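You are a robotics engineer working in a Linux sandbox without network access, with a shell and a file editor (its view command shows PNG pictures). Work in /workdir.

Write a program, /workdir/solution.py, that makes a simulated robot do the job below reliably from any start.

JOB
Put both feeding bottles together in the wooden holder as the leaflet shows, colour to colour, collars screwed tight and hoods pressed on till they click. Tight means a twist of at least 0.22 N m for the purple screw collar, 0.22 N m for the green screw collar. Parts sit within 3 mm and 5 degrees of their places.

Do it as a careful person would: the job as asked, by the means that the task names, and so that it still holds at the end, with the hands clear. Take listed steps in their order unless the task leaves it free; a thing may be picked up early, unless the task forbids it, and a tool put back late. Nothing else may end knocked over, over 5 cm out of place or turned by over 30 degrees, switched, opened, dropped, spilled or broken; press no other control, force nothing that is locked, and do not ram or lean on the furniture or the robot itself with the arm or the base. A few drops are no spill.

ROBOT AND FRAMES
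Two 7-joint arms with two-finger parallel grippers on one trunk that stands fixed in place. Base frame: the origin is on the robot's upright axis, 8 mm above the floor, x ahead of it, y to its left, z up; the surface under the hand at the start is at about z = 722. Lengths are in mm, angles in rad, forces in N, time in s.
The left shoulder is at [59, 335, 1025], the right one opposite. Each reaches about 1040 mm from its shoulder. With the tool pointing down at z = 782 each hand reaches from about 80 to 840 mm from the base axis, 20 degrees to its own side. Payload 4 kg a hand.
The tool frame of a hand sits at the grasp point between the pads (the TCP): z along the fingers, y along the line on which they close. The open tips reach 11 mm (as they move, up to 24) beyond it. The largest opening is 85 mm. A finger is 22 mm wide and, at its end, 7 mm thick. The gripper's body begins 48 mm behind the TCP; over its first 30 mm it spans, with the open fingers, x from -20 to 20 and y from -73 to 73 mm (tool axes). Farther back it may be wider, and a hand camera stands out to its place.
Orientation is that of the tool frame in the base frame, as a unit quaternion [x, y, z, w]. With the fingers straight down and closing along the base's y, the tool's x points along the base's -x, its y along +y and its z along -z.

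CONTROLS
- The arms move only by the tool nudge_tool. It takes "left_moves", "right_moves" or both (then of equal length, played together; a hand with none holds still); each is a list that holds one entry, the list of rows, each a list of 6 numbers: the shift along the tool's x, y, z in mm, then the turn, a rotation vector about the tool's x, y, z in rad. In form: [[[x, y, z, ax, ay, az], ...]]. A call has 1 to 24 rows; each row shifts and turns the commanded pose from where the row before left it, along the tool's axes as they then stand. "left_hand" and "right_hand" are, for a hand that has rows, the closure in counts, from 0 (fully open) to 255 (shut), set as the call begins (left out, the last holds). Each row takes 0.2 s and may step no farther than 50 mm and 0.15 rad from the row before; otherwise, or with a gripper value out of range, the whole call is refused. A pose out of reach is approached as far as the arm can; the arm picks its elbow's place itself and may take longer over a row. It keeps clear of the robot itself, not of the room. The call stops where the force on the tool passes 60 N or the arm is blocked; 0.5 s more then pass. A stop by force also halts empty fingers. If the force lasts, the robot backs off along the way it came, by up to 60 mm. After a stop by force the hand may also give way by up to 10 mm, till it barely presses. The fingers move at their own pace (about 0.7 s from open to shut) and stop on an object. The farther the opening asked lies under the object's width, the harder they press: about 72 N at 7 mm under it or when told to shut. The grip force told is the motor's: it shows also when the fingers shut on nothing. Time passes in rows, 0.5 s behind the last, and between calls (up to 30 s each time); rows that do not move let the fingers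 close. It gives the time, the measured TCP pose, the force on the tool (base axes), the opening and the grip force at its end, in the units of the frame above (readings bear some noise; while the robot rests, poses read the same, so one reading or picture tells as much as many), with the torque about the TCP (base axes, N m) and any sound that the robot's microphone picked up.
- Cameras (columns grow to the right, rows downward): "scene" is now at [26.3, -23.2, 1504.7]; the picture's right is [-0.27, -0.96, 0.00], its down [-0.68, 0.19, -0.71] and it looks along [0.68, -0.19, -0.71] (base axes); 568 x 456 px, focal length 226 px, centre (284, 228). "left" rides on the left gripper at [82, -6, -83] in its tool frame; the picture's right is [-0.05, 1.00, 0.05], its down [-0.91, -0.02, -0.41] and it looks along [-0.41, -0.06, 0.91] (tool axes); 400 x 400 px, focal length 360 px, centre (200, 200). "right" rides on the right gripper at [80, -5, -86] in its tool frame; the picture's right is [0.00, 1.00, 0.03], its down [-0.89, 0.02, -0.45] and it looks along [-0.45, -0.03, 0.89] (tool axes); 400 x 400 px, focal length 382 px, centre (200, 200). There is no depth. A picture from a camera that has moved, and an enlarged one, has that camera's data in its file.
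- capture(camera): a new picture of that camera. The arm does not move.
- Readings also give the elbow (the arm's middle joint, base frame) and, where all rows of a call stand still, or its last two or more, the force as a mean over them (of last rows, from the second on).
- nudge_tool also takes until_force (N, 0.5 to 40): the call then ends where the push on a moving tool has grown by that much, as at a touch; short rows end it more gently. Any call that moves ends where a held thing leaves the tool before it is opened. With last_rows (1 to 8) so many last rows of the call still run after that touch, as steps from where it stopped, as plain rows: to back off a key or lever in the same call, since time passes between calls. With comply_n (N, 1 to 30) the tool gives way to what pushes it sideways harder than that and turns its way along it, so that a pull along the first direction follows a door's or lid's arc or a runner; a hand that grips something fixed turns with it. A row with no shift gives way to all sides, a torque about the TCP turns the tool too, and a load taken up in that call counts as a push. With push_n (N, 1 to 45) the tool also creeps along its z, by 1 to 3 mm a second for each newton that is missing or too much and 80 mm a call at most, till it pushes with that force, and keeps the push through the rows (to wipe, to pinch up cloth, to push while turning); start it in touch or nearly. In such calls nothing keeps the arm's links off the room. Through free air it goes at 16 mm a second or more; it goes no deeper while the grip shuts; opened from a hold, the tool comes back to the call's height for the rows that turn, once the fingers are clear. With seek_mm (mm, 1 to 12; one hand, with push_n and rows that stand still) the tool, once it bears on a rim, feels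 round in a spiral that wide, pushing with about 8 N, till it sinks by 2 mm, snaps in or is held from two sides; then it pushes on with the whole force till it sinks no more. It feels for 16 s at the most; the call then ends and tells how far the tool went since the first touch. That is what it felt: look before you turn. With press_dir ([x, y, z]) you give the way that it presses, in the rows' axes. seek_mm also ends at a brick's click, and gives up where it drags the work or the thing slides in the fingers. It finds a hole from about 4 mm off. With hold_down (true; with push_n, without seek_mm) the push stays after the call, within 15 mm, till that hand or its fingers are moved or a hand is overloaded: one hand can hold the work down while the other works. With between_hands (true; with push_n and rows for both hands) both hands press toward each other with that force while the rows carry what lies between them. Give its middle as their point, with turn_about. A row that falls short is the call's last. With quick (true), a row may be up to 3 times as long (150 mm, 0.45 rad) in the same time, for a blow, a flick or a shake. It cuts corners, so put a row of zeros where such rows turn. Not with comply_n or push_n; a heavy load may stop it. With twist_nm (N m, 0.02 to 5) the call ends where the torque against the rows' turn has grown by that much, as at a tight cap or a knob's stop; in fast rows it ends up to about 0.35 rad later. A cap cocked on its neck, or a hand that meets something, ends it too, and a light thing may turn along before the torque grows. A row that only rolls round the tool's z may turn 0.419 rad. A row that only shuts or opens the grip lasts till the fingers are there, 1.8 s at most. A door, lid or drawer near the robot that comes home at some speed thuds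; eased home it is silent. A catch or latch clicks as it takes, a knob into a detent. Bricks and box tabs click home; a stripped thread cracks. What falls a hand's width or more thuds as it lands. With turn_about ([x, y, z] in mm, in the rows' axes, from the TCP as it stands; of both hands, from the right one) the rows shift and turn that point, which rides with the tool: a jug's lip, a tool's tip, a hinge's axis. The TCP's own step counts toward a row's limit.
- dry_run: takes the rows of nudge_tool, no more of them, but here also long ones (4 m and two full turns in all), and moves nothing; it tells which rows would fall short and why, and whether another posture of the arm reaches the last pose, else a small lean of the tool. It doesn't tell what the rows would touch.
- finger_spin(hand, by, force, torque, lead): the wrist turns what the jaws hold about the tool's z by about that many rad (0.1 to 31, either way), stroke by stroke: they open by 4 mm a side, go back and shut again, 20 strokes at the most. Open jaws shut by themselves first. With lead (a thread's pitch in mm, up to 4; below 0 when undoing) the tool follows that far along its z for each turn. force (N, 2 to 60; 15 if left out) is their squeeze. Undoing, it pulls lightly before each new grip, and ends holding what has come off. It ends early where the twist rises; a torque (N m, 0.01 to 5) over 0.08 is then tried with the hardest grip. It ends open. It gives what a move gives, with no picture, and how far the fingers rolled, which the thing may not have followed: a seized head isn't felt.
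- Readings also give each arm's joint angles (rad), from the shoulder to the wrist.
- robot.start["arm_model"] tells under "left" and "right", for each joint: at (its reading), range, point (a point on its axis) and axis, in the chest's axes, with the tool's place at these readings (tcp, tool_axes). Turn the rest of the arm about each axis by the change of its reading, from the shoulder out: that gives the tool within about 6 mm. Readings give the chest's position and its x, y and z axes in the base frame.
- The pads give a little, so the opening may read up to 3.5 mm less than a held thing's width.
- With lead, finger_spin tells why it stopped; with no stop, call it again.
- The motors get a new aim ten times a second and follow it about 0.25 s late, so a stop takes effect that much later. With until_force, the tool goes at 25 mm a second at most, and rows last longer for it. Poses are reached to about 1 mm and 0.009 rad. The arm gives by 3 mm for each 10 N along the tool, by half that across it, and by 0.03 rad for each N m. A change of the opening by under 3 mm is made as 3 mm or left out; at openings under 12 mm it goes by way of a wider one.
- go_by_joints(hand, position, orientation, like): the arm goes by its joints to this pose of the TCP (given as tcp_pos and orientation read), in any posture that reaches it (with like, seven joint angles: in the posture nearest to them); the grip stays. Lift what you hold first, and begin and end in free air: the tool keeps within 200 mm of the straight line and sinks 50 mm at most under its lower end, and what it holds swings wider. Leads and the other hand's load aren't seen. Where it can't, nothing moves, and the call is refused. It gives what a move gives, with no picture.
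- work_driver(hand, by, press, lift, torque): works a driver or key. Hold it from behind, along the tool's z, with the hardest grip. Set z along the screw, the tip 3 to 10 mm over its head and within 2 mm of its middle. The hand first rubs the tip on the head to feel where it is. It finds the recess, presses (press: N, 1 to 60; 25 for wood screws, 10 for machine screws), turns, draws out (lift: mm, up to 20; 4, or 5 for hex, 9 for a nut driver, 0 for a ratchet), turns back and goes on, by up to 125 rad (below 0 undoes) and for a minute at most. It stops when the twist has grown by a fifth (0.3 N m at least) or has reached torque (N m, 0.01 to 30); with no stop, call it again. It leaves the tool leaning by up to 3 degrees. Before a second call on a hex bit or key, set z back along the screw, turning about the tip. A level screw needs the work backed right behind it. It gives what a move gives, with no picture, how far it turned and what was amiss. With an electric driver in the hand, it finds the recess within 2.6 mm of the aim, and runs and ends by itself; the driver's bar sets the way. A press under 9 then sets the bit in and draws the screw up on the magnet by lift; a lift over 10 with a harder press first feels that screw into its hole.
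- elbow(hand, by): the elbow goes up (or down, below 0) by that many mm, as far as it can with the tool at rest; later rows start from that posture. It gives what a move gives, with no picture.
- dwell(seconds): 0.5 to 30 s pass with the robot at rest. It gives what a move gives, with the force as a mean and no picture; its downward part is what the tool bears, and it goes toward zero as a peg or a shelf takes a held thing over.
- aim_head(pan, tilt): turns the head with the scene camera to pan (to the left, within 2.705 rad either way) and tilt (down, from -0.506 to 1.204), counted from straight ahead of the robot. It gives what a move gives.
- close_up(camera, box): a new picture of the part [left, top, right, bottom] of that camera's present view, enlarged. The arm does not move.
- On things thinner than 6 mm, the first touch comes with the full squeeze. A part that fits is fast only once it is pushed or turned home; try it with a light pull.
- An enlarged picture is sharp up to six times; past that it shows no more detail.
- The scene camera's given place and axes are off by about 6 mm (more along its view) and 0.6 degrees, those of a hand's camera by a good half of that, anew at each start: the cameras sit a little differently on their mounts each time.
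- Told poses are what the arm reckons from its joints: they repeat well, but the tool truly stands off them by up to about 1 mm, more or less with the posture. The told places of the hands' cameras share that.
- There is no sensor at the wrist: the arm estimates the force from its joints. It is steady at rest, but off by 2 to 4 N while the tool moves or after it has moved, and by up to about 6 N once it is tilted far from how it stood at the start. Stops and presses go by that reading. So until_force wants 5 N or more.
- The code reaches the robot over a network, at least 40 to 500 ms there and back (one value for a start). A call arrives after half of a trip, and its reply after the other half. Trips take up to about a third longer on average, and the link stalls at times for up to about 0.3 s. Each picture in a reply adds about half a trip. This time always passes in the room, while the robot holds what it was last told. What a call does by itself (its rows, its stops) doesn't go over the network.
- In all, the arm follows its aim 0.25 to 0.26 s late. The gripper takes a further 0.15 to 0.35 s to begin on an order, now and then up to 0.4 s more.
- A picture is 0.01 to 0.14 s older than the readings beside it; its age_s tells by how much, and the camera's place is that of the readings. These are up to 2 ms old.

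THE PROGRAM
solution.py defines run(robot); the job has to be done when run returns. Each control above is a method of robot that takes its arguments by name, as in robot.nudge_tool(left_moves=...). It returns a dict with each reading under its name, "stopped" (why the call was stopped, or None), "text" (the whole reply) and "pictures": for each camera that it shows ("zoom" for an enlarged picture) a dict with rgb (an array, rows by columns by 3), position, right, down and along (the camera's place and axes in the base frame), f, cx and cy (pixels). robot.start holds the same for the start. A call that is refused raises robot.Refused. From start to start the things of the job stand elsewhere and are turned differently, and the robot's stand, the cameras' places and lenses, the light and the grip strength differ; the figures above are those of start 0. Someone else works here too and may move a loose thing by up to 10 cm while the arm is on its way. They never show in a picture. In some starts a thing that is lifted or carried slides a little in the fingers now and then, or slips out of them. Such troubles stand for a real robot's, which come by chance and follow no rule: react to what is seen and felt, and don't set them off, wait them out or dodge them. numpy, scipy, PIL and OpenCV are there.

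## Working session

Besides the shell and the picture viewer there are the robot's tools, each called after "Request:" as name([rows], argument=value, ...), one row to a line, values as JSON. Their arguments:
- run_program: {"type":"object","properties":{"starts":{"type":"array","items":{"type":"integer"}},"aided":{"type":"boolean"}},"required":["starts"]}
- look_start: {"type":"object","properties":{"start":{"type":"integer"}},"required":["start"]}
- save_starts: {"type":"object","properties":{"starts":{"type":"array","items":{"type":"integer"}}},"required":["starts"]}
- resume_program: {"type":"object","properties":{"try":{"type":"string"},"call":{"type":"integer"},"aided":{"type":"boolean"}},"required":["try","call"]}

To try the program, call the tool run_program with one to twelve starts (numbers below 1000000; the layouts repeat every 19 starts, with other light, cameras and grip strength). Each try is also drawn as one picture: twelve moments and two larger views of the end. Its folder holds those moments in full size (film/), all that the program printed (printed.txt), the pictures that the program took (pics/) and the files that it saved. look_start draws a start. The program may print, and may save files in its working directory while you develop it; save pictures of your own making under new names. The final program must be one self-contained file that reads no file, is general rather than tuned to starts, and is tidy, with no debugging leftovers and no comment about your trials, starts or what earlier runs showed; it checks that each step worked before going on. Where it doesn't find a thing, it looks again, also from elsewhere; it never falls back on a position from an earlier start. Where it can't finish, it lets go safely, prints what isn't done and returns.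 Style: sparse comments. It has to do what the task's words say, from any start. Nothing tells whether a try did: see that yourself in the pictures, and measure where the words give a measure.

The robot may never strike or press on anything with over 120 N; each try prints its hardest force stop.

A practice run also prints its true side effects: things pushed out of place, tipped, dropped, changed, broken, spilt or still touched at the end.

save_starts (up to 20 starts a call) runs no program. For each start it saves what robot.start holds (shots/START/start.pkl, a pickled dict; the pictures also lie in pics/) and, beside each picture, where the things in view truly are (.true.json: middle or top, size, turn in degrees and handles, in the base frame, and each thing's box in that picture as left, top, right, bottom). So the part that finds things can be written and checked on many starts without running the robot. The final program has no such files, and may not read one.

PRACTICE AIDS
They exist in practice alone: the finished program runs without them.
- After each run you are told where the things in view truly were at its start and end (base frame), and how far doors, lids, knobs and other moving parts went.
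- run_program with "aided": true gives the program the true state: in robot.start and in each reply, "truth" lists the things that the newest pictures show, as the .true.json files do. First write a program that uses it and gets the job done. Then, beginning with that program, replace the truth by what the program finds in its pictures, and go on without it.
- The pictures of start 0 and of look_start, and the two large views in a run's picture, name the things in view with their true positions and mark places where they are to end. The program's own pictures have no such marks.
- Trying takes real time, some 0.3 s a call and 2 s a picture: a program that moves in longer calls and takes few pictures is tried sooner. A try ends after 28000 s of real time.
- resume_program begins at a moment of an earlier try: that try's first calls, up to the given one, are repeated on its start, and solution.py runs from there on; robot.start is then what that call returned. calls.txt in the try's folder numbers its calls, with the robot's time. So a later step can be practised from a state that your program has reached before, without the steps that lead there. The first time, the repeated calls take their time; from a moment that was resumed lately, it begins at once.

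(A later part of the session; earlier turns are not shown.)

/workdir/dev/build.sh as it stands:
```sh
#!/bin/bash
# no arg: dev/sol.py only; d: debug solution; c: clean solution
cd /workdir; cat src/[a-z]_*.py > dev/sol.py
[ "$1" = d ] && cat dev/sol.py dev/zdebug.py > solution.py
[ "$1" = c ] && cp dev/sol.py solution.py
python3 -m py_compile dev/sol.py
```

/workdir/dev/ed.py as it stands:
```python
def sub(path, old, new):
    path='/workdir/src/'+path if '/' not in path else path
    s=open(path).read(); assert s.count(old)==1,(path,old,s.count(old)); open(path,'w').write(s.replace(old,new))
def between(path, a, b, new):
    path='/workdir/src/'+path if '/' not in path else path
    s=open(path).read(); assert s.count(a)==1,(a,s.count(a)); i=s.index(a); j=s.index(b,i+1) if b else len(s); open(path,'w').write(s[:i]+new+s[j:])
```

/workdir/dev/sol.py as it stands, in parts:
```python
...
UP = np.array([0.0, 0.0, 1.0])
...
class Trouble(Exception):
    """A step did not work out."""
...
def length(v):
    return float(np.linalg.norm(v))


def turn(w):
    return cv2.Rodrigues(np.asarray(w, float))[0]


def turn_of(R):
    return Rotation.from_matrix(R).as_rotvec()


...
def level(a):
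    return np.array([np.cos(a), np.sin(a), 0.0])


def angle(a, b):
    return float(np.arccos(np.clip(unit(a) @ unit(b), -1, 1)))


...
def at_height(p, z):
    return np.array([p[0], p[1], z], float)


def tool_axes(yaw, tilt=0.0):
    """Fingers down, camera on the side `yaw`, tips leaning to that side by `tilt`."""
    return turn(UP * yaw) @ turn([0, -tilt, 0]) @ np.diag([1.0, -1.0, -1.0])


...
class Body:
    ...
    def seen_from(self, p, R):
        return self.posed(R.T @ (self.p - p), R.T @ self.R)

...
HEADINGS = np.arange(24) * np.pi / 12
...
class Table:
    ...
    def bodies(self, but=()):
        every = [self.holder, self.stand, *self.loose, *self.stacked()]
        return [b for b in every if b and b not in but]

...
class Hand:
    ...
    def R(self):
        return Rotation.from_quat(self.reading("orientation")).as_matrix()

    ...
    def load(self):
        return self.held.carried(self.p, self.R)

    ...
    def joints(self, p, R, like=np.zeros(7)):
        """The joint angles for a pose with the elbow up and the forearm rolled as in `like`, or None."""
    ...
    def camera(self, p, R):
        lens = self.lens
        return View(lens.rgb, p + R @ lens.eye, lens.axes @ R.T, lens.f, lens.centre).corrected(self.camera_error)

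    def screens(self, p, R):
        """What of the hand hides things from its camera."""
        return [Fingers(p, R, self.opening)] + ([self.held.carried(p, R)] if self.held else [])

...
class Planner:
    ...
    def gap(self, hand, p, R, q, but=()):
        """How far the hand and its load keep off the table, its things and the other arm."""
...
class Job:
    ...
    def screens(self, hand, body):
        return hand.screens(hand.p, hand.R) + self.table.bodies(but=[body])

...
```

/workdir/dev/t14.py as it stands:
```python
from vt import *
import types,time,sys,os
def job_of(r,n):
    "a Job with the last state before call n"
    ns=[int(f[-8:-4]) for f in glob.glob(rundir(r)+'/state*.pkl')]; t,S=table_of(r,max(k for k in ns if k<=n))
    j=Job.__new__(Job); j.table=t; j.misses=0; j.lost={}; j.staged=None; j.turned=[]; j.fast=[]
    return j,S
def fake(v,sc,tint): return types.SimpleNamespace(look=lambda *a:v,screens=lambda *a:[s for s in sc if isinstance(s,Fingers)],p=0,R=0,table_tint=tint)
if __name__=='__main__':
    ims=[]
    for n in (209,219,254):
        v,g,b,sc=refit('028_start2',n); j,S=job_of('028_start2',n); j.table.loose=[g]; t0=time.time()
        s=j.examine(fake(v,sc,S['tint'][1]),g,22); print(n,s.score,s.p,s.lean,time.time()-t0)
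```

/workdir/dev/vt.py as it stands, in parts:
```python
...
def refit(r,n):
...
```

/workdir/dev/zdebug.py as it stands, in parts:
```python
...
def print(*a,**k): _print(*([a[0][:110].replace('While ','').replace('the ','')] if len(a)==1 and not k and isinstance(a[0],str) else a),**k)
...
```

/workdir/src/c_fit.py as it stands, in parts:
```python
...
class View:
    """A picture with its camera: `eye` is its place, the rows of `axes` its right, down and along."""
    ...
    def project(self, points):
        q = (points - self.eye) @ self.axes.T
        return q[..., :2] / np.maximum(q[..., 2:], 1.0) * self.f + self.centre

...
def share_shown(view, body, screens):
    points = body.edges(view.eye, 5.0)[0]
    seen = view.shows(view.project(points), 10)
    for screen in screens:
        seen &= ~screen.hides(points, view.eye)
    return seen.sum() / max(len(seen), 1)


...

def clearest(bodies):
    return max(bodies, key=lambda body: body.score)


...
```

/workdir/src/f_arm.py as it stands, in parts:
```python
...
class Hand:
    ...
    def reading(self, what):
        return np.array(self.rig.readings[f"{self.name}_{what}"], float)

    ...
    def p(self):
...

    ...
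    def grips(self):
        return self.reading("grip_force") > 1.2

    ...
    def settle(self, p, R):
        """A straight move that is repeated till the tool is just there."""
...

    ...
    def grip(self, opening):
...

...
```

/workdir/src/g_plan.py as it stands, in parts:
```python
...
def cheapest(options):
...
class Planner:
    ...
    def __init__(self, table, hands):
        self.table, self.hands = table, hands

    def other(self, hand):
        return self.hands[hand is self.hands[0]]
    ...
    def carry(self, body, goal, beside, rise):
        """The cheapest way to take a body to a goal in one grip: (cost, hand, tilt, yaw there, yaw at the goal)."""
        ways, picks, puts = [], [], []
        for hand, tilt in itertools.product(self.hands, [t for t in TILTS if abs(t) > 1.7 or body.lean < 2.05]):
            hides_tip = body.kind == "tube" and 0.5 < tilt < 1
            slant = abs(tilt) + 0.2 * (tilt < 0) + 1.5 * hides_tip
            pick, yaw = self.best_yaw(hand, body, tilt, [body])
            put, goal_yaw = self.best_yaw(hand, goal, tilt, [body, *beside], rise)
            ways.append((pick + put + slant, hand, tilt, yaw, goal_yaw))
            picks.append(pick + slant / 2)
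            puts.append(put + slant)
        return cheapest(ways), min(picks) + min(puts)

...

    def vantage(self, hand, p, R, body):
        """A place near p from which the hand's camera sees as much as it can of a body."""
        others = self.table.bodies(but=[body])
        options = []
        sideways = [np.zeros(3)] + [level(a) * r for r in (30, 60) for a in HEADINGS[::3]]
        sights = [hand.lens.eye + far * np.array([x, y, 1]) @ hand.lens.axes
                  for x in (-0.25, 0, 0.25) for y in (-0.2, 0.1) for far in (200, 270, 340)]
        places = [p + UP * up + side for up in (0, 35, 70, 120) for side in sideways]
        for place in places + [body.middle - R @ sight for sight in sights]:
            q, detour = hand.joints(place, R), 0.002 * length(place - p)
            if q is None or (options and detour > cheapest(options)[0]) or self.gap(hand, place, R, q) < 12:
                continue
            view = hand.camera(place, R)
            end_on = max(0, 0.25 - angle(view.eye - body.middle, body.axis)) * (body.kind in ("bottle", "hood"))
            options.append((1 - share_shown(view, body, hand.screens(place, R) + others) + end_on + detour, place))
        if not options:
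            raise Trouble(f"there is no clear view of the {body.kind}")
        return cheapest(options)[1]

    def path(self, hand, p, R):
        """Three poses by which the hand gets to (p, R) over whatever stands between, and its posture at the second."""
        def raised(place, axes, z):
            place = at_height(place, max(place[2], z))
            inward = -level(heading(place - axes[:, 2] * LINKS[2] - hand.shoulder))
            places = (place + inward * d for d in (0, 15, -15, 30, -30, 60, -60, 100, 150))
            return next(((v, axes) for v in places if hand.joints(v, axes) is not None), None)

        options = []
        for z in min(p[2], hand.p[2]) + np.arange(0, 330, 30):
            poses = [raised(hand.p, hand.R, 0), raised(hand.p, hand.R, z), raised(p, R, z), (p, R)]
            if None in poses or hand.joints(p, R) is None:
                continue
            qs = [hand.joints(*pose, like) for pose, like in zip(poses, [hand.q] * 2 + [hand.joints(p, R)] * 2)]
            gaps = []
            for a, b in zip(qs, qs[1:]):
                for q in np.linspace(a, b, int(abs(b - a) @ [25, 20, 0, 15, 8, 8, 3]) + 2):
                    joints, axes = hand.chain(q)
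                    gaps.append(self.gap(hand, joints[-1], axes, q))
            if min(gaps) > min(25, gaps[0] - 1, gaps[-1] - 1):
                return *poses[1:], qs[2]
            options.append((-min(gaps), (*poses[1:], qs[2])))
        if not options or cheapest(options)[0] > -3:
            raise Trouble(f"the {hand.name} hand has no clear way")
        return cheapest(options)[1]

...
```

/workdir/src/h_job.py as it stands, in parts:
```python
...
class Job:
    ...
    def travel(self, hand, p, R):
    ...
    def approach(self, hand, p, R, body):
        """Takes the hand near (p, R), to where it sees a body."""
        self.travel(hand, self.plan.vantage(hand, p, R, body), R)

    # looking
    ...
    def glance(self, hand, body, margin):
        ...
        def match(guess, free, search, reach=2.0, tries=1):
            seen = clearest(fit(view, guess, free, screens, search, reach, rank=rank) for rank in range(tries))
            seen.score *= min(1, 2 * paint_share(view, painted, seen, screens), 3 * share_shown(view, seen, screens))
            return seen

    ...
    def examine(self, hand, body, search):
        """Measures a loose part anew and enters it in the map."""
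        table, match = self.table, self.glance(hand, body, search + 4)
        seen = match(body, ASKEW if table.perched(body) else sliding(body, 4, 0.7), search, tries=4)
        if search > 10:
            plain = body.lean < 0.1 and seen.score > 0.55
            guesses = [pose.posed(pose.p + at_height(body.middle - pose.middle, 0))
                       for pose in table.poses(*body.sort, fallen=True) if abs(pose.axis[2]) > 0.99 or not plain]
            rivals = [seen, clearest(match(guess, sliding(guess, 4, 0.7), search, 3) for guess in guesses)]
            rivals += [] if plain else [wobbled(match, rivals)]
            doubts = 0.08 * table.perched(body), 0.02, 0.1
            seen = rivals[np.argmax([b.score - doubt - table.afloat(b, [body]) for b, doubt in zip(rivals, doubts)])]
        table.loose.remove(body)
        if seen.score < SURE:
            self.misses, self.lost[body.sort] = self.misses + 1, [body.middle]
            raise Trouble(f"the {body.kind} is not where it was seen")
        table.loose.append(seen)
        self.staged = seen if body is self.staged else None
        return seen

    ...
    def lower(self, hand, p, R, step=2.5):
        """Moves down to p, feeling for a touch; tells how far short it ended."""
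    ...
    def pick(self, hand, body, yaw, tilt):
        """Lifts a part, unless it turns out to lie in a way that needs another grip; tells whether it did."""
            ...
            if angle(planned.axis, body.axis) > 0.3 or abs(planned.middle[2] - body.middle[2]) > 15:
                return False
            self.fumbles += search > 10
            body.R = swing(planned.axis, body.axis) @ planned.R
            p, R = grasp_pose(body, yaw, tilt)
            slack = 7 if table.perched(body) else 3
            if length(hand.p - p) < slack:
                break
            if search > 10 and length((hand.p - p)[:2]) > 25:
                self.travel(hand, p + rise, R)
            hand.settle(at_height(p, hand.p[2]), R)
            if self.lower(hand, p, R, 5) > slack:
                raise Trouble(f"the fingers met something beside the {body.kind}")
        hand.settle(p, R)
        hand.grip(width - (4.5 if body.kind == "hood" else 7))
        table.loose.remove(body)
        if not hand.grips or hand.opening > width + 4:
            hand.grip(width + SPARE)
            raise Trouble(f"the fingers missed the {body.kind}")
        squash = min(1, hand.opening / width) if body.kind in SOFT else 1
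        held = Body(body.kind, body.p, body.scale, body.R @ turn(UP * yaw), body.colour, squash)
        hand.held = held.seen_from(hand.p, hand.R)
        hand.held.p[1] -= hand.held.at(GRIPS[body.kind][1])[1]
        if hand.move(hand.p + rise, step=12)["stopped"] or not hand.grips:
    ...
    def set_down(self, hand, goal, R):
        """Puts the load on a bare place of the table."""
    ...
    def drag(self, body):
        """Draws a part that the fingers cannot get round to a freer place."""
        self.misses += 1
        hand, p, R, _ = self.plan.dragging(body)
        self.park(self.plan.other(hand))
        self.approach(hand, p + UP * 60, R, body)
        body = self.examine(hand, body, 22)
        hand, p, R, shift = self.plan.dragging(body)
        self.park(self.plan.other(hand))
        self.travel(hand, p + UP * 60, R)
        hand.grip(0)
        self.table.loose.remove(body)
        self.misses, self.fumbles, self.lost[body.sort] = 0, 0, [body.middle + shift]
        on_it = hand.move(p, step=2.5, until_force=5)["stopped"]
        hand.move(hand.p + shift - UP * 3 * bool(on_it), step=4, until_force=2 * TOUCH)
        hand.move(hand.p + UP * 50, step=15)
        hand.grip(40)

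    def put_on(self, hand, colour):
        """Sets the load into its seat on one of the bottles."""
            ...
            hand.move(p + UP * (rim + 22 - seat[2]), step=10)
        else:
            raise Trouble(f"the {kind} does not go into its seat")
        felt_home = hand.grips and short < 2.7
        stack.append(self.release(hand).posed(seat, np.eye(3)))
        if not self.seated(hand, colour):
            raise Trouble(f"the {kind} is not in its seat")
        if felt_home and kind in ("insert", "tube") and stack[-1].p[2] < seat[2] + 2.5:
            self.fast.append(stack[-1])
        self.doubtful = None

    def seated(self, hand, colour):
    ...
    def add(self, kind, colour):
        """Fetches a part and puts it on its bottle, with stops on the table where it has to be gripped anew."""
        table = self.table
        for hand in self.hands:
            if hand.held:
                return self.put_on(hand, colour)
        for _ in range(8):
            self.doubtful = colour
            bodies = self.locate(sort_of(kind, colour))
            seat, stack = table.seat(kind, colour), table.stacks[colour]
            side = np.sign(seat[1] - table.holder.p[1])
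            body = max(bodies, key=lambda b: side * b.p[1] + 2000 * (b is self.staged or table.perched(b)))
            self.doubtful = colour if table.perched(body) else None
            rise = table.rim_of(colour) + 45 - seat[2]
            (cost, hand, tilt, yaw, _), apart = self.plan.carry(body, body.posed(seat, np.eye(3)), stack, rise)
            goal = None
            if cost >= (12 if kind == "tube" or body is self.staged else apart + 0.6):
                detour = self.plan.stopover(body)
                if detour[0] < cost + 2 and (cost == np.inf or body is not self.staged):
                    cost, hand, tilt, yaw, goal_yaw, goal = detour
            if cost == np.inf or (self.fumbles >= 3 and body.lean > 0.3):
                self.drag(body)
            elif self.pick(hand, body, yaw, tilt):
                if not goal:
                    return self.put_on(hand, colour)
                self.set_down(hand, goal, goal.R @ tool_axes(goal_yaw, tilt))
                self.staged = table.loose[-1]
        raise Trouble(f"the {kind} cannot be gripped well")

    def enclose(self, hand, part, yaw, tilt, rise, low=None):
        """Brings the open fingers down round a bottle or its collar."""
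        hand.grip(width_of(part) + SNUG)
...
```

```bash
cd /workdir/dev; cat > t28.py <<'E'
from t14 import *
def full_job(r,n):
    j0,S=job_of(r,n); st=dict(pickle.load(open('/workdir/shots/0/start.pkl','rb')))
    j=Job(types.SimpleNamespace(start=st)); j.table=j.plan.table=j0.table; j.head_error=S['head']
    for h,e,l,x in zip(j.hands,S['err'],S['lens'],S['tint']): h.camera_error=e; h.lens=View(h.lens.rgb,*l); h.table_tint=x; place(h,*h.rest)
    return j
def place(h,p,R,w=None):
    r=h.rig.readings; r[h.name+'_tcp_pos']=p; r[h.name+'_orientation']=Rotation.from_matrix(R).as_quat(); r[h.name+'_joint angles']=h.joints(p,R)*h.signs
    if w is not None: r[h.name+'_grip_width']=w
if __name__=='__main__':
    j=full_job('036_start59',202); t=j.table; h=j.hands[1]
    v,g,b,sc=refit('036_start59',216); F=sc[0]; place(h,F.p,F.R,F.half*2); h.held=sc[1].seen_from(F.p,F.R)
    print(F.p,F.R,h.q,v.project(g.middle)); body=t.stacks['green'][-1]; R=F.R
    for far in(200,270,340):
      for y in(-.2,.1,.35):
        pl=body.middle-R@(h.lens.eye+far*np.array([0.25,y,1])@h.lens.axes); q=h.joints(pl,R)
        print(far,y,pl,q is not None and (j.plan.gap(h,pl,R,q),share_shown(h.camera(pl,R),body,h.screens(pl,R)+t.bodies(but=[body]))))
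E
python3 t28.py; cd ..; W=150 dev/lg 036_start39 0 999 | grep -B3 -A3 TROUBLE | cut -c1-130;  W=150 dev/lg 036_start63 0 999 | grep -B4 "missed" | cut -c1-130; grep -a -B2 "missed" runs/036_start63/log.txt | cut -c1-80
```

```text
[ 693.8 -353.7  989.2] [[ 0.16  0.    0.99]
 [-0.   -1.    0.  ]
 [ 0.99 -0.   -0.16]] [-0.08  0.69  0.    2.26 -0.09 -1.22  0.02] [204.24 562.88]
200 -0.2 [ 588.38 -299.9   850.98] False
200 0.1 [ 624.78 -298.17  898.65] False
200 0.35 [ 655.11 -296.74  938.37] (np.float64(23.159982120434467), np.float64(0.02564102564102564))
270 -0.2 [ 524.21 -281.44  881.69] False
270 0.1 [ 573.34 -279.11  946.04] False
270 0.35 [ 614.29 -277.17  999.67] False
340 -0.2 [ 460.03 -262.97  912.4 ] False
340 0.1 [ 521.91 -260.04  993.43] False
340 0.35 [ 573.47 -257.6  1060.96] False
205 t=421 add teat green
205 t=421 pick right teat/[747.2 -267.5 724.8]^0.00 3.93 0
210 fit teat 0.19 p [756.81 -219.74 722.17] moved [9.58 47.79 -2.65] lean 1.294 ERR (([-9.85, -21.89, -17.86]), 1)
210 TROUBLE in pick the teat is not where it was seen
210 t=438 recover True
218 read_overview -> holder/[652.4 -225.7 724.8]^0.00:0.00 stand/[770. 184.4 724.6]^0.00:0.88 teat/[498.3 281.5 724.8]^0.00:0.71 h
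218 t=458 add teat green
261 fit teat 0.76 p [616.75 135.42 721.01] moved [-0.24 1.4 -0.9 ] lean 0.002 ERR (([0.77, 0.46, -0.37]), 0)
265 lower -> short -0.1 off [0.24 -0.35] F [0.9 0.3 0.4]
266 fit teat 0.72 p [616.56 135.17 719.93] moved [-0.2 -0.26 -1.1 ] lean 0.003 ERR (([0.61, 0.23, -1.45]), 0)
268 grip -> right asked 21.3 got 21.5 F 1
269 TROUBLE in pick the fingers missed the teat
268    grip -> right asked 21.3 got 21.5 F 1
269    grip -> right asked 48.3 got 47.6 F 0
269 TROUBLE in pick the fingers missed the teat
```

```bash
cd /workdir/dev; cat > e1.py <<'E'
from ed import *
between('g_plan.py','    def vantage(','    def path','''    def vantage(self, hand, p, R, body):
        """A pose near (p, R) from which the hand's camera sees as much as it can of a body."""
        others, options = self.table.bodies(but=[body]), [(np.inf,)]
        sideways = [np.zeros(3)] + [level(a) * r for r in (30, 60) for a in HEADINGS[::3]]
        sights = [hand.lens.eye + far * np.array([x, y, 1]) @ hand.lens.axes
                  for x in (-0.25, 0, 0.25) for y in (-0.2, 0.1, 0.35) for far in (200, 270, 340)]
        places = [p + UP * up + side for up in (0, 35, 70, 120) for side in sideways]
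        for nod, spin in itertools.product((0, -0.3, -0.6, 0.3), (0, 0.5, -0.5)):
            axes = turn(UP * spin) @ R @ turn([0, nod, 0])
            for place in places + [body.middle - axes @ sight for sight in sights]:
                detour = 0.002 * length(place - p) + 0.7 * abs(nod) + 0.4 * abs(spin)
                q = hand.joints(place, axes) if detour < cheapest(options)[0] else None
                if q is None or self.gap(hand, place, axes, q) < 12:
                    continue
                view = hand.camera(place, axes)
                end_on = max(0, 0.25 - angle(view.eye - body.middle, body.axis)) * (body.kind in ("bottle", "hood"))
                shown = share_shown(view, body, hand.screens(place, axes) + others)
                options.append((1 - shown + end_on + detour, place, axes))
        if len(options) == 1:
            raise Trouble(f"there is no clear view of the {body.kind}")
        return cheapest(options)[1:]

''')
sub('h_job.py','''        self.travel(hand, self.plan.vantage(hand, p, R, body), R)
''','''        self.travel(hand, *self.plan.vantage(hand, p, R, body))

    def line_up(self, hand, p, R):
        """Brings the hand from where it looked to just at or over (p, R)."""
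        if length((hand.p - p)[:2]) > 25 or hand.p[2] < p[2] - 15 or length(turn_of(R @ hand.R.T)) > 0.2:
            self.travel(hand, p, R)
        hand.settle(at_height(p, hand.p[2]), R)
''')
sub('h_job.py','''            if search > 10 and length((hand.p - p)[:2]) > 25:
                self.travel(hand, p + rise, R)
            hand.settle(at_height(p, hand.p[2]), R)
''','''            if search > 10:
                self.line_up(hand, p + rise, R)
            else:
                hand.settle(at_height(p, hand.p[2]), R)
''')
sub('h_job.py','''        hand.settle(at_height(p, hand.p[2]), R)
        if self.lower(hand, p, R, 5) > 3:''','''        self.line_up(hand, p + UP * rise, R)
        if self.lower(hand, p, R, 5) > 3:''')
sub('h_job.py','''        hand.grip(0)
        hand.settle(part.top - tip + UP * 12, R)''','''        self.travel(hand, part.top - tip + UP * 30, R)
        hand.grip(0)
        hand.settle(part.top - tip + UP * 12, R)''')
sub('h_job.py','''        hand.grip(width - (4.5 if body.kind == "hood" else 7))
''','''        closed = width - (4.5 if body.kind == "hood" else 7)
        hand.grip(closed)
        if hand.reading("grip_force") < 1.5:
            hand.grip(closed - 3.3)
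''')
sub('f_arm.py','self.reading("grip_force") > 1.2','self.reading("grip_force") > 0.7')
sub('h_job.py','''            seen.score *= min(''','''            if abs(guess.bottom - self.table.z) < 2 and abs(free[2]).max() < 1:
                seen.p = seen.p + along_sight(view, seen, self.table.z)
            seen.score *= min(''')
sub('c_fit.py','def clearest(','''def along_sight(view, body, floor):
    """The shift along the line of sight that brings a body to within a millimetre of resting on a level."""
    sight, off = body.middle - view.eye, floor - body.bottom
    return sight * (off - np.clip(off, -1, 1)) / min(sight[2], -0.5 * length(sight))


def clearest(''')
sub('g_plan.py','''        self.table, self.hands = table, hands
''','''        self.table, self.hands = table, hands
        self.tried = []
''')
sub('g_plan.py','''            slant = abs(tilt) + 0.2 * (tilt < 0) + 1.5 * hides_tip
''','''            failures = sum(h is hand and abs(t - tilt) < 0.25 for h, t in self.tried)
            slant = abs(tilt) + 0.2 * (tilt < 0) + 1.5 * hides_tip + max(0, failures - 1) ** 2 / 2
''')
sub('h_job.py','''                self.drag(body)
            elif self.pick(hand, body, yaw, tilt):
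                if not goal:
                    return self.put_on(hand, colour)
                self.set_down(hand, goal, goal.R @ tool_axes(goal_yaw, tilt))
                self.staged = table.loose[-1]
''','''                self.drag(body)
                continue
            self.plan.tried.append((hand, tilt))
            if self.pick(hand, body, yaw, tilt):
                if not goal:
                    return self.put_on(hand, colour)
                self.set_down(hand, goal, goal.R @ tool_axes(goal_yaw, tilt))
                self.staged = table.loose[-1]
            self.plan.tried.pop()
''')
sub('h_job.py','''            self.fast.append(stack[-1])
        self.doubtful = None
''','''            self.fast.append(stack[-1])
        self.doubtful, self.plan.tried = None, []
''')
E
python3 e1.py; ./build.sh; cat > t29.py <<'E'
from t28 import *
j=full_job('036_start59',202); t=j.table; h=j.hands[1]
v,g,b,sc=refit('036_start59',216); F=sc[0]; place(h,F.p,F.R,F.half*2); h.held=sc[1].seen_from(F.p,F.R); body=t.stacks['green'][-1]
t0=time.time(); p,R=j.plan.vantage(h,F.p,F.R,body); print(p,R[:,2],share_shown(h.camera(p,R),body,h.screens(p,R)),time.time()-t0)
for n in(235,253,258):
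    v,g,b,sc=refit('036_start59',n); t.loose=[g]; s=j.examine(fake(v,sc,h.table_tint),g,22 if n<258 else 8); print(s.score,s.middle-b.middle,s.lean,s.bottom-t.z)
E
python3 t29.py; cd ..; W=150 dev/lg 036_start59 300 464 "left the tool"; W=150 dev/lg 036_start63 0 464 "left the tool|pick .* tube"
```

```text
[ 640.29 -298.2   920.64] [ 0.89  0.   -0.45] 1.0 0.988990306854248
0.8257606827822188 [0. 0. 0.] 1.550672390552062 -5.777132063152067
0.7993082950428348 [0. 0. 0.] 1.5479689611281646 -4.7118363411933615
0.7405478405192377 [0. 0. 0.] 1.5465222007077037 -3.5386932013852856
381 > go_by_joints right stopped (right hand): the held thing left the tool; the commanded pose thud [535.6, 22.7, 1073.6] [-0.2, 1.9, -1.0]
381 TROUBLE in put_aside the right hand was stopped on its way: stopped (right hand): the held thing left the tool; the commanded pose is now the meas
417 > nudge_tool right stopped in row 9 (right hand): the held thing left the tool; the comma [541.8, 31.2, 788.9] [0.3, 1.4, 0.4]
132 t=233 pick left tube/[633.8 450.8 728.1]^0.00 0.79 0.30
159 t=277 pick left tube/[632.1 398.8 728.1]^0.00 0.00 0
172 > nudge_tool left stopped in row 5 (left hand): the held thing left the tool; the comman [628.3, 399.8, 899.4] [-0.8, -1.6, -0.7]
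172 TROUBLE in pick the tube did not come up with the hand
182 t=299 pick left tube/[631.1 398.2 728.1]^0.00 0.00 0
193 > nudge_tool left stopped in row 5 (left hand): the held thing left the tool; the comman [627.1, 398.3, 889.4] [-0.1, 0.0, 0.7]
193 TROUBLE in pick the tube did not come up with the hand
203 t=322 pick left tube/[634.3 397.3 728.1]^0.00 0.00 0
215 > go_by_joints left stopped (left hand): the held thing left the tool; the commanded pose [642.3, 254.4, 930.7] [-0.4, -8.2, 2.2]
215 TROUBLE in put_on the left hand was stopped on its way: stopped (left hand): the held thing left the tool; the commanded pose is now the measured 
227 t=358 pick left tube/[651.7 295.5 726.2]^1.53 0.00 1.20
```

```bash
cd /workdir && wc -l src/*.py && ls dev
```

```text
   90 src/a_base.py
  248 src/b_shapes.py
  176 src/c_fit.py
  210 src/d_find.py
  146 src/e_table.py
  202 src/f_arm.py
  229 src/g_plan.py
  709 src/h_job.py
 2010 total
__pycache__
build.sh
cal.pkl
drop.sh
e1.py
ed.py
groups.pkl
kin0.py
lg
lib0.py
mont.py
resume.sh
sc
sol.py
surveys.pkl
t1.py
t10.py
t11.py
t12.py
t13.py
t14.py
t2.py
t20.py
t21.py
t22.py
t23.py
t24.py
t25.py
t26.py
t27.py
t28.py
t29.py
t3.py
t4.py
t5.py
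t6.py
t7.py
t8.py
t9.py
tr
vt.py
x0.py
x1.py
x2.py
x3.py
x4.py
x5.py
zdebug.py
zdrop.py
zresume.py
```

```bash
cd /workdir && cat src/a_base.py src/b_shapes.py
```

```text
"""Assembles two feeding bottles in their wooden holder.

The head camera maps the table. Every part is a solid of revolution, so the hand
cameras measure it by fitting its outline: on the table, in the fingers and in its
seat. Lengths are in mm; shapes are nominal and share one scale that is measured.
"""
import contextlib
import itertools
from collections import Counter

import cv2
import numpy as np
from scipy import ndimage
from scipy.optimize import least_squares
from scipy.spatial.distance import cdist
from scipy.spatial.transform import Rotation

UP = np.array([0.0, 0.0, 1.0])
SIDES = {"left": 1, "right": -1}
COLOURS = ("purple", "green")


class Trouble(Exception):
    """A step did not work out."""


class Refusal(Trouble):
    """The robot would not carry out a call."""


# ---------------------------------------------------------------- geometry

def unit(v):
    return v / (np.linalg.norm(v, axis=-1, keepdims=True) + 1e-12)


def length(v):
    return float(np.linalg.norm(v))


def turn(w):
    return cv2.Rodrigues(np.asarray(w, float))[0]


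def turn_of(R):
    return Rotation.from_matrix(R).as_rotvec()


def wrap(a):
    return (a + np.pi) % (2 * np.pi) - np.pi


def heading(v):
    return float(np.arctan2(v[1], v[0]))


def level(a):
    return np.array([np.cos(a), np.sin(a), 0.0])


def angle(a, b):
    return float(np.arccos(np.clip(unit(a) @ unit(b), -1, 1)))


def swing(a, b):
    """The shortest rotation that takes direction a to direction b."""
    w = np.cross(a, b)
    if length(w) < 1e-9:
        w = np.cross(a, [0.6, 0.8, 0.01])
    return turn(unit(w) * angle(a, b))


def at_height(p, z):
    return np.array([p[0], p[1], z], float)


def tool_axes(yaw, tilt=0.0):
    """Fingers down, camera on the side `yaw`, tips leaning to that side by `tilt`."""
    return turn(UP * yaw) @ turn([0, -tilt, 0]) @ np.diag([1.0, -1.0, -1.0])


def tip_reach(opening):
    """How far the finger tips stand beyond the TCP."""
    return float(np.interp(opening, [0, 20, 35, 45, 55, 65, 75, 85], [24.3, 24.1, 23.0, 21.7, 20.0, 17.7, 14.8, 11.2]))


def counts(opening):
    widths, closures = [0, 8.8, 18.5, 35.1, 52.5, 68.4, 85.3], [255, 230, 200, 150, 100, 50, 0]
    return int(round(float(np.interp(opening, widths, closures))))


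# ---------------------------------------------------------------- shapes

class Lathe:
    """A solid of revolution. Its (r, z) profile runs up the outside and down the inside."""

    def __init__(self, outer, inner=(), rings=(), paint=None):
        self.profile = np.array(list(outer) + list(inner), float)
        self.outer = np.array(outer, float)
        self.rings = rings
        self.radius, self.height = self.outer.max(axis=0)
        self.paint = np.array(paint or [*self.profile, outer[0]], float)
        self.solid = np.zeros((int(self.height * 8) + 3, int(self.radius * 8) + 3), np.uint8)
        cv2.fillPoly(self.solid, [np.round(self.profile * 8).astype(np.int32)], 1)
        self.solid = cv2.erode(self.solid, np.ones((3, 3), np.uint8)).astype(bool)
        self.solid[0] = False

    def hides(self, points, eye):
        """Which of the points (own frame) the solid hides from the eye."""
        way = unit(eye - points)
        middle = np.sum((UP * self.height / 2 - points) * way, axis=1)
        span = np.hypot(self.radius, self.height / 2)
        first, last = np.maximum(middle - span, 0.4), np.maximum(middle + span, 0.5)
        steps = first[:, None] + (last - first)[:, None] * np.linspace(0, 1, 70) ** 1.5
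        q = points[:, None] + way[:, None] * steps[..., None]
        r = np.minimum(np.hypot(q[..., 0], q[..., 1]) * 8 + 0.5, self.solid.shape[1] - 1).astype(int)
        z = np.clip(q[..., 2] * 8 + 0.5, 0, self.solid.shape[0] - 1).astype(int)
        return self.solid[z, r].any(axis=1)

    def edges(self, eye, gap):
        """Points and tangents of the outlines and creases that the eye (own frame) sees."""
        rho, azimuth = max(np.hypot(eye[0], eye[1]), 1e-3), heading(eye)
        corners = self.profile
        sides = np.roll(corners, -1, axis=0) - corners
        normals = unit(sides[:, ::-1] * [1, -1])
        found = []

        def circle(r, z, before, after):
            a = np.linspace(0, 2 * np.pi, max(8, int(2 * np.pi * r / gap)), endpoint=False)
            sight = np.stack([rho * np.cos(a) - r, np.full_like(a, eye[2] - z)], axis=1)
            f0, f1 = sight @ before > 0, sight @ after > 0
            sharp = before @ after < 0.75 or before is after
            a = a[(f0 != f1) | (f0 & f1 & sharp)] + azimuth
            zero = np.zeros_like(a)
            found.append(np.stack([r * np.cos(a), r * np.sin(a), z + zero, -np.sin(a), np.cos(a), zero], axis=1))

        for i, ((r, z), side, normal) in enumerate(zip(corners, sides, normals)):
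            if r > 0.5:
                circle(r, z, normals[i - 1], normal)
            if abs(normal[0]) < 1e-3 or max(r, r + side[0]) < 0.5:
                continue
            c = (r * normal[0] - normal[1] * (eye[2] - z)) / (normal[0] * rho)
            if abs(c) < 1:
                n = max(1, int(round(length(side) / gap)))
                rz = corners[i] + side * ((np.arange(n) + 0.5) / n)[:, None]
                for a in (azimuth + np.arccos(c), azimuth - np.arccos(c)):
                    lift = np.array([level(a), UP])
                    found.append(np.hstack([rz @ lift, np.tile(unit(side) @ lift, (n, 1))]))
        wall = np.array([1.0, 0.0])
        for r, z in self.rings:
            circle(r, z, wall, wall)
        found = np.vstack(found)
        found = found[~self.hides(found[:, :3], eye)]
        return found[:, :3], found[:, 3:]

    def patches(self, painted=False):
        """Quadrilaterals that cover the surface, or its coloured part."""
        rz = self.paint if painted else np.vstack([self.profile, self.profile[0]])
        a = np.linspace(0, 2 * np.pi, 17)
        grid = np.stack([np.outer(rz[:, 0], np.cos(a)), np.outer(rz[:, 0], np.sin(a)),
                         np.outer(rz[:, 1], np.ones_like(a))], axis=-1)
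        return np.stack([grid[:-1, :-1], grid[1:, :-1], grid[1:, 1:], grid[:-1, 1:]], axis=2).reshape(-1, 4, 3)

    def distance(self, q):
        """A rough distance of points (own frame) from the solid."""
        z = np.clip(q[..., 2], 0, self.height)
        widest = np.maximum.accumulate(self.outer[::-1, 0])[::-1]
        out = np.hypot(q[..., 0], q[..., 1]) - np.interp(z - 4, self.outer[:, 1], widest)
        over = np.maximum(q[..., 2] - self.height, -q[..., 2])
        return np.hypot(np.maximum(out, 0), np.maximum(over, 0)) + np.minimum(np.maximum(out, over), 0)


class Block:
    """A block with two round holes in its top, on its x axis."""

    def __init__(self, size, pitch, bore, floor):
        self.half = np.array(size[:2]) / 2
        self.height, self.pitch, self.bore, self.floor = size[2], pitch, bore, floor
        self.radius = length(self.half)
        self.top = np.array([[*(self.half * k), self.height] for k in ((1, 1), (-1, 1), (-1, -1), (1, -1))])

    def hides(self, points, eye):
        way = eye - points
        on_top = points + way * ((self.height - points[:, 2]) / way[:, 2])[:, None]
        q = points[:, None] + (on_top - points)[:, None] * np.linspace(0.1, 1, 8)[:, None]
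        return (points[:, 2] < self.height - 0.1) & (abs(q[..., :2]) < self.half).all(axis=2).any(axis=1)

    def edges(self, eye, gap):
        points, tangents = [], []
        for a, b in zip(self.top, np.roll(self.top, -1, axis=0)):
            f = np.linspace(0.05, 0.95, int(length(b - a) / gap / 2))[:, None]
            points.append(a + (b - a) * f)
            tangents.append(unit(b - a) + 0 * f)
        a = np.linspace(0, 2 * np.pi, int(2 * np.pi * self.bore / gap), endpoint=False)
        for x in (-self.pitch, self.pitch):
            points.append(np.stack([x + self.bore * np.cos(a), self.bore * np.sin(a), self.height + 0 * a], axis=1))
            tangents.append(np.stack([-np.sin(a), np.cos(a), 0 * a], axis=1))
        return np.vstack(points), np.vstack(tangents)

    def patches(self, painted=False):
        top, foot = self.top, self.top * [1, 1, 0]
        return np.array([top[::-1]] + [[top[i - 1], top[i], foot[i], foot[i - 1]] for i in range(4)])

    def distance(self, q):
        return box_distance(q, np.array([*-self.half, 0]), np.array([*self.half, self.height]))


def box_distance(q, low, high):
    d = np.maximum(low - q, q - high)
    return np.linalg.norm(np.maximum(d, 0), axis=-1) + np.minimum(d.max(axis=-1), 0)


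SHAPES = {
    "holder": Block((190, 86, 36), pitch=51, bore=27.2, floor=10),
    "stand": Block((90, 60, 36), pitch=25, bore=5.7, floor=6),
    "bottle": Lathe([(0, 0), (23, 0), (26, 3), (26, 92), (17, 108), (17, 122)],
                    [(15.2, 122), (15.2, 108), (0, 108)],
                    rings=[(26, 70), (26, 86)], paint=[(26, 70), (26, 86)]),
    "insert": Lathe([(4.6, 0), (13.5, 0), (14.5, 1), (14.5, 8), (17.8, 8), (17.8, 10), (11.2, 10), (11.2, 19),
                     (10, 20)], [(6.2, 20), (4.6, 18.4)]),
    "tube": Lathe([(2, 0), (3.2, 0), (4.2, 2), (4.2, 90), (7.5, 90), (7.5, 99), (6.5, 100)], [(2, 100)]),
    "teat": Lathe([(12, 0), (17.8, 0), (17.8, 2.2), (13.9, 2.2), (13.8, 16), (11.3, 24), (5.5, 31), (4.3, 37),
                   (5.5, 40.5), (4, 44), (0, 46)], [(0, 30), (10, 22)]),
    "collar": Lathe([(19.5, 0), (23.6, 0), (23.6, 12), (21.2, 12), (21.2, 18), (20.2, 19)],
                    [(14.2, 19), (14.2, 16.5), (19.5, 16.5)]),
    "hood": Lathe([(22, 0), (24, 0), (24, 37), (14, 52), (10, 53.6), (0, 54)], [(0, 52), (22, 36)],
                  rings=[(24, 4)]),
}


class Body:
    """A shape at a place: `p` is the middle of its foot, the columns of `R` are its axes."""

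    def __init__(self, kind, p, scale, R=None, colour=None, squash=1.0):
        self.kind, self.colour, self.scale, self.squash = kind, colour, scale, squash
        self.shape = SHAPES[kind]
        self.p = np.array(p, float)
        self.R = np.eye(3) if R is None else R
        self.stretch = scale * np.array([1, squash, 1])
        self.score = 0.0

    @property
    def sort(self):
        return self.kind, self.colour

    @property
    def axis(self):
        return self.R[:, 2]

    @property
    def lean(self):
        return angle(self.axis, UP)

    @property
    def middle(self):
        return self.at(self.shape.height / 2)

    @property
    def top(self):
        return self.at(self.shape.height)

    @property
    def span(self):
        """The radius of a ball round the middle that holds the body."""
        return self.scale * np.hypot(self.shape.radius, self.shape.height / 2)

    @property
    def surface(self):
        return self.world(self.shape.patches()).reshape(-1, 3)

    @property
    def bottom(self):
        r, z = self.shape.profile.T * self.scale
        return self.p[2] + (z * self.axis[2] - r * length(self.axis[:2])).min()

    def at(self, height):
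        return self.p + self.axis * height * self.scale

    def local(self, points):
        return (points - self.p) @ self.R / self.stretch

    def world(self, points):
        return (points * self.stretch) @ self.R.T + self.p

    def posed(self, p, R=None):
        return Body(self.kind, p, self.scale, self.R if R is None else R, self.colour, self.squash)

    def turned(self, R, pivot):
        return self.posed(pivot + R @ (self.p - pivot), R @ self.R)

    def resting(self, z):
        """This body, raised or lowered till it touches the level z."""
        return self.posed(self.p + UP * (z - self.bottom))

    def carried(self, p, R):
        """This body, given in a frame at (p, R), in the base frame."""
        return self.posed(p + R @ self.p, R @ self.R)

    def seen_from(self, p, R):
        return self.posed(R.T @ (self.p - p), R.T @ self.R)

    def hides(self, points, eye):
        way = unit(eye - points)
        near = np.linalg.norm(np.cross(self.middle - points, way), axis=1) < self.span
        near[near] = self.shape.hides(self.local(points[near]), self.local(eye))
        return near

    def distance(self, points):
        return self.shape.distance(self.local(points)) * self.scale

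    def edges(self, eye, gap):
        points, tangents = self.shape.edges(self.local(eye), gap)
        return self.world(points), unit(tangents * self.stretch) @ self.R.T

    def hole(self, sign):
        """The middle of the floor of one of a block's holes."""
        return self.world(np.array([sign * self.shape.pitch, 0, self.shape.floor]))


class Fingers:
    """The finger pads and their links, as far as they show in a hand camera."""

    def __init__(self, p, R, opening):
        self.p, self.R, self.half, self.tip = p, R, opening / 2, tip_reach(opening)

    def hides(self, points, eye):
        q, e = (points - self.p) @ self.R, (eye - self.p) @ self.R
        hidden = np.zeros(len(q), bool)
        boxes = [([-12, self.half - 0.8, -60], [12, self.half + 9, self.tip + 1]),
                 ([-9, self.half + 7, -60], [9, self.half + 17, self.tip - 5]),
                 ([-20, self.half - 3, -90], [20, self.half + 34, self.tip - 37])]
        for (low, high), side in itertools.product(boxes, (1, -1)):
            a = q * [1, side, 1]
            way = e * [1, side, 1] - a + 1e-9
            t0, t1 = (low - a) / way, (high - a) / way
            hidden |= np.maximum(np.minimum(t0, t1).max(axis=1), 0) < np.maximum(t0, t1).min(axis=1)
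        return hidden
```

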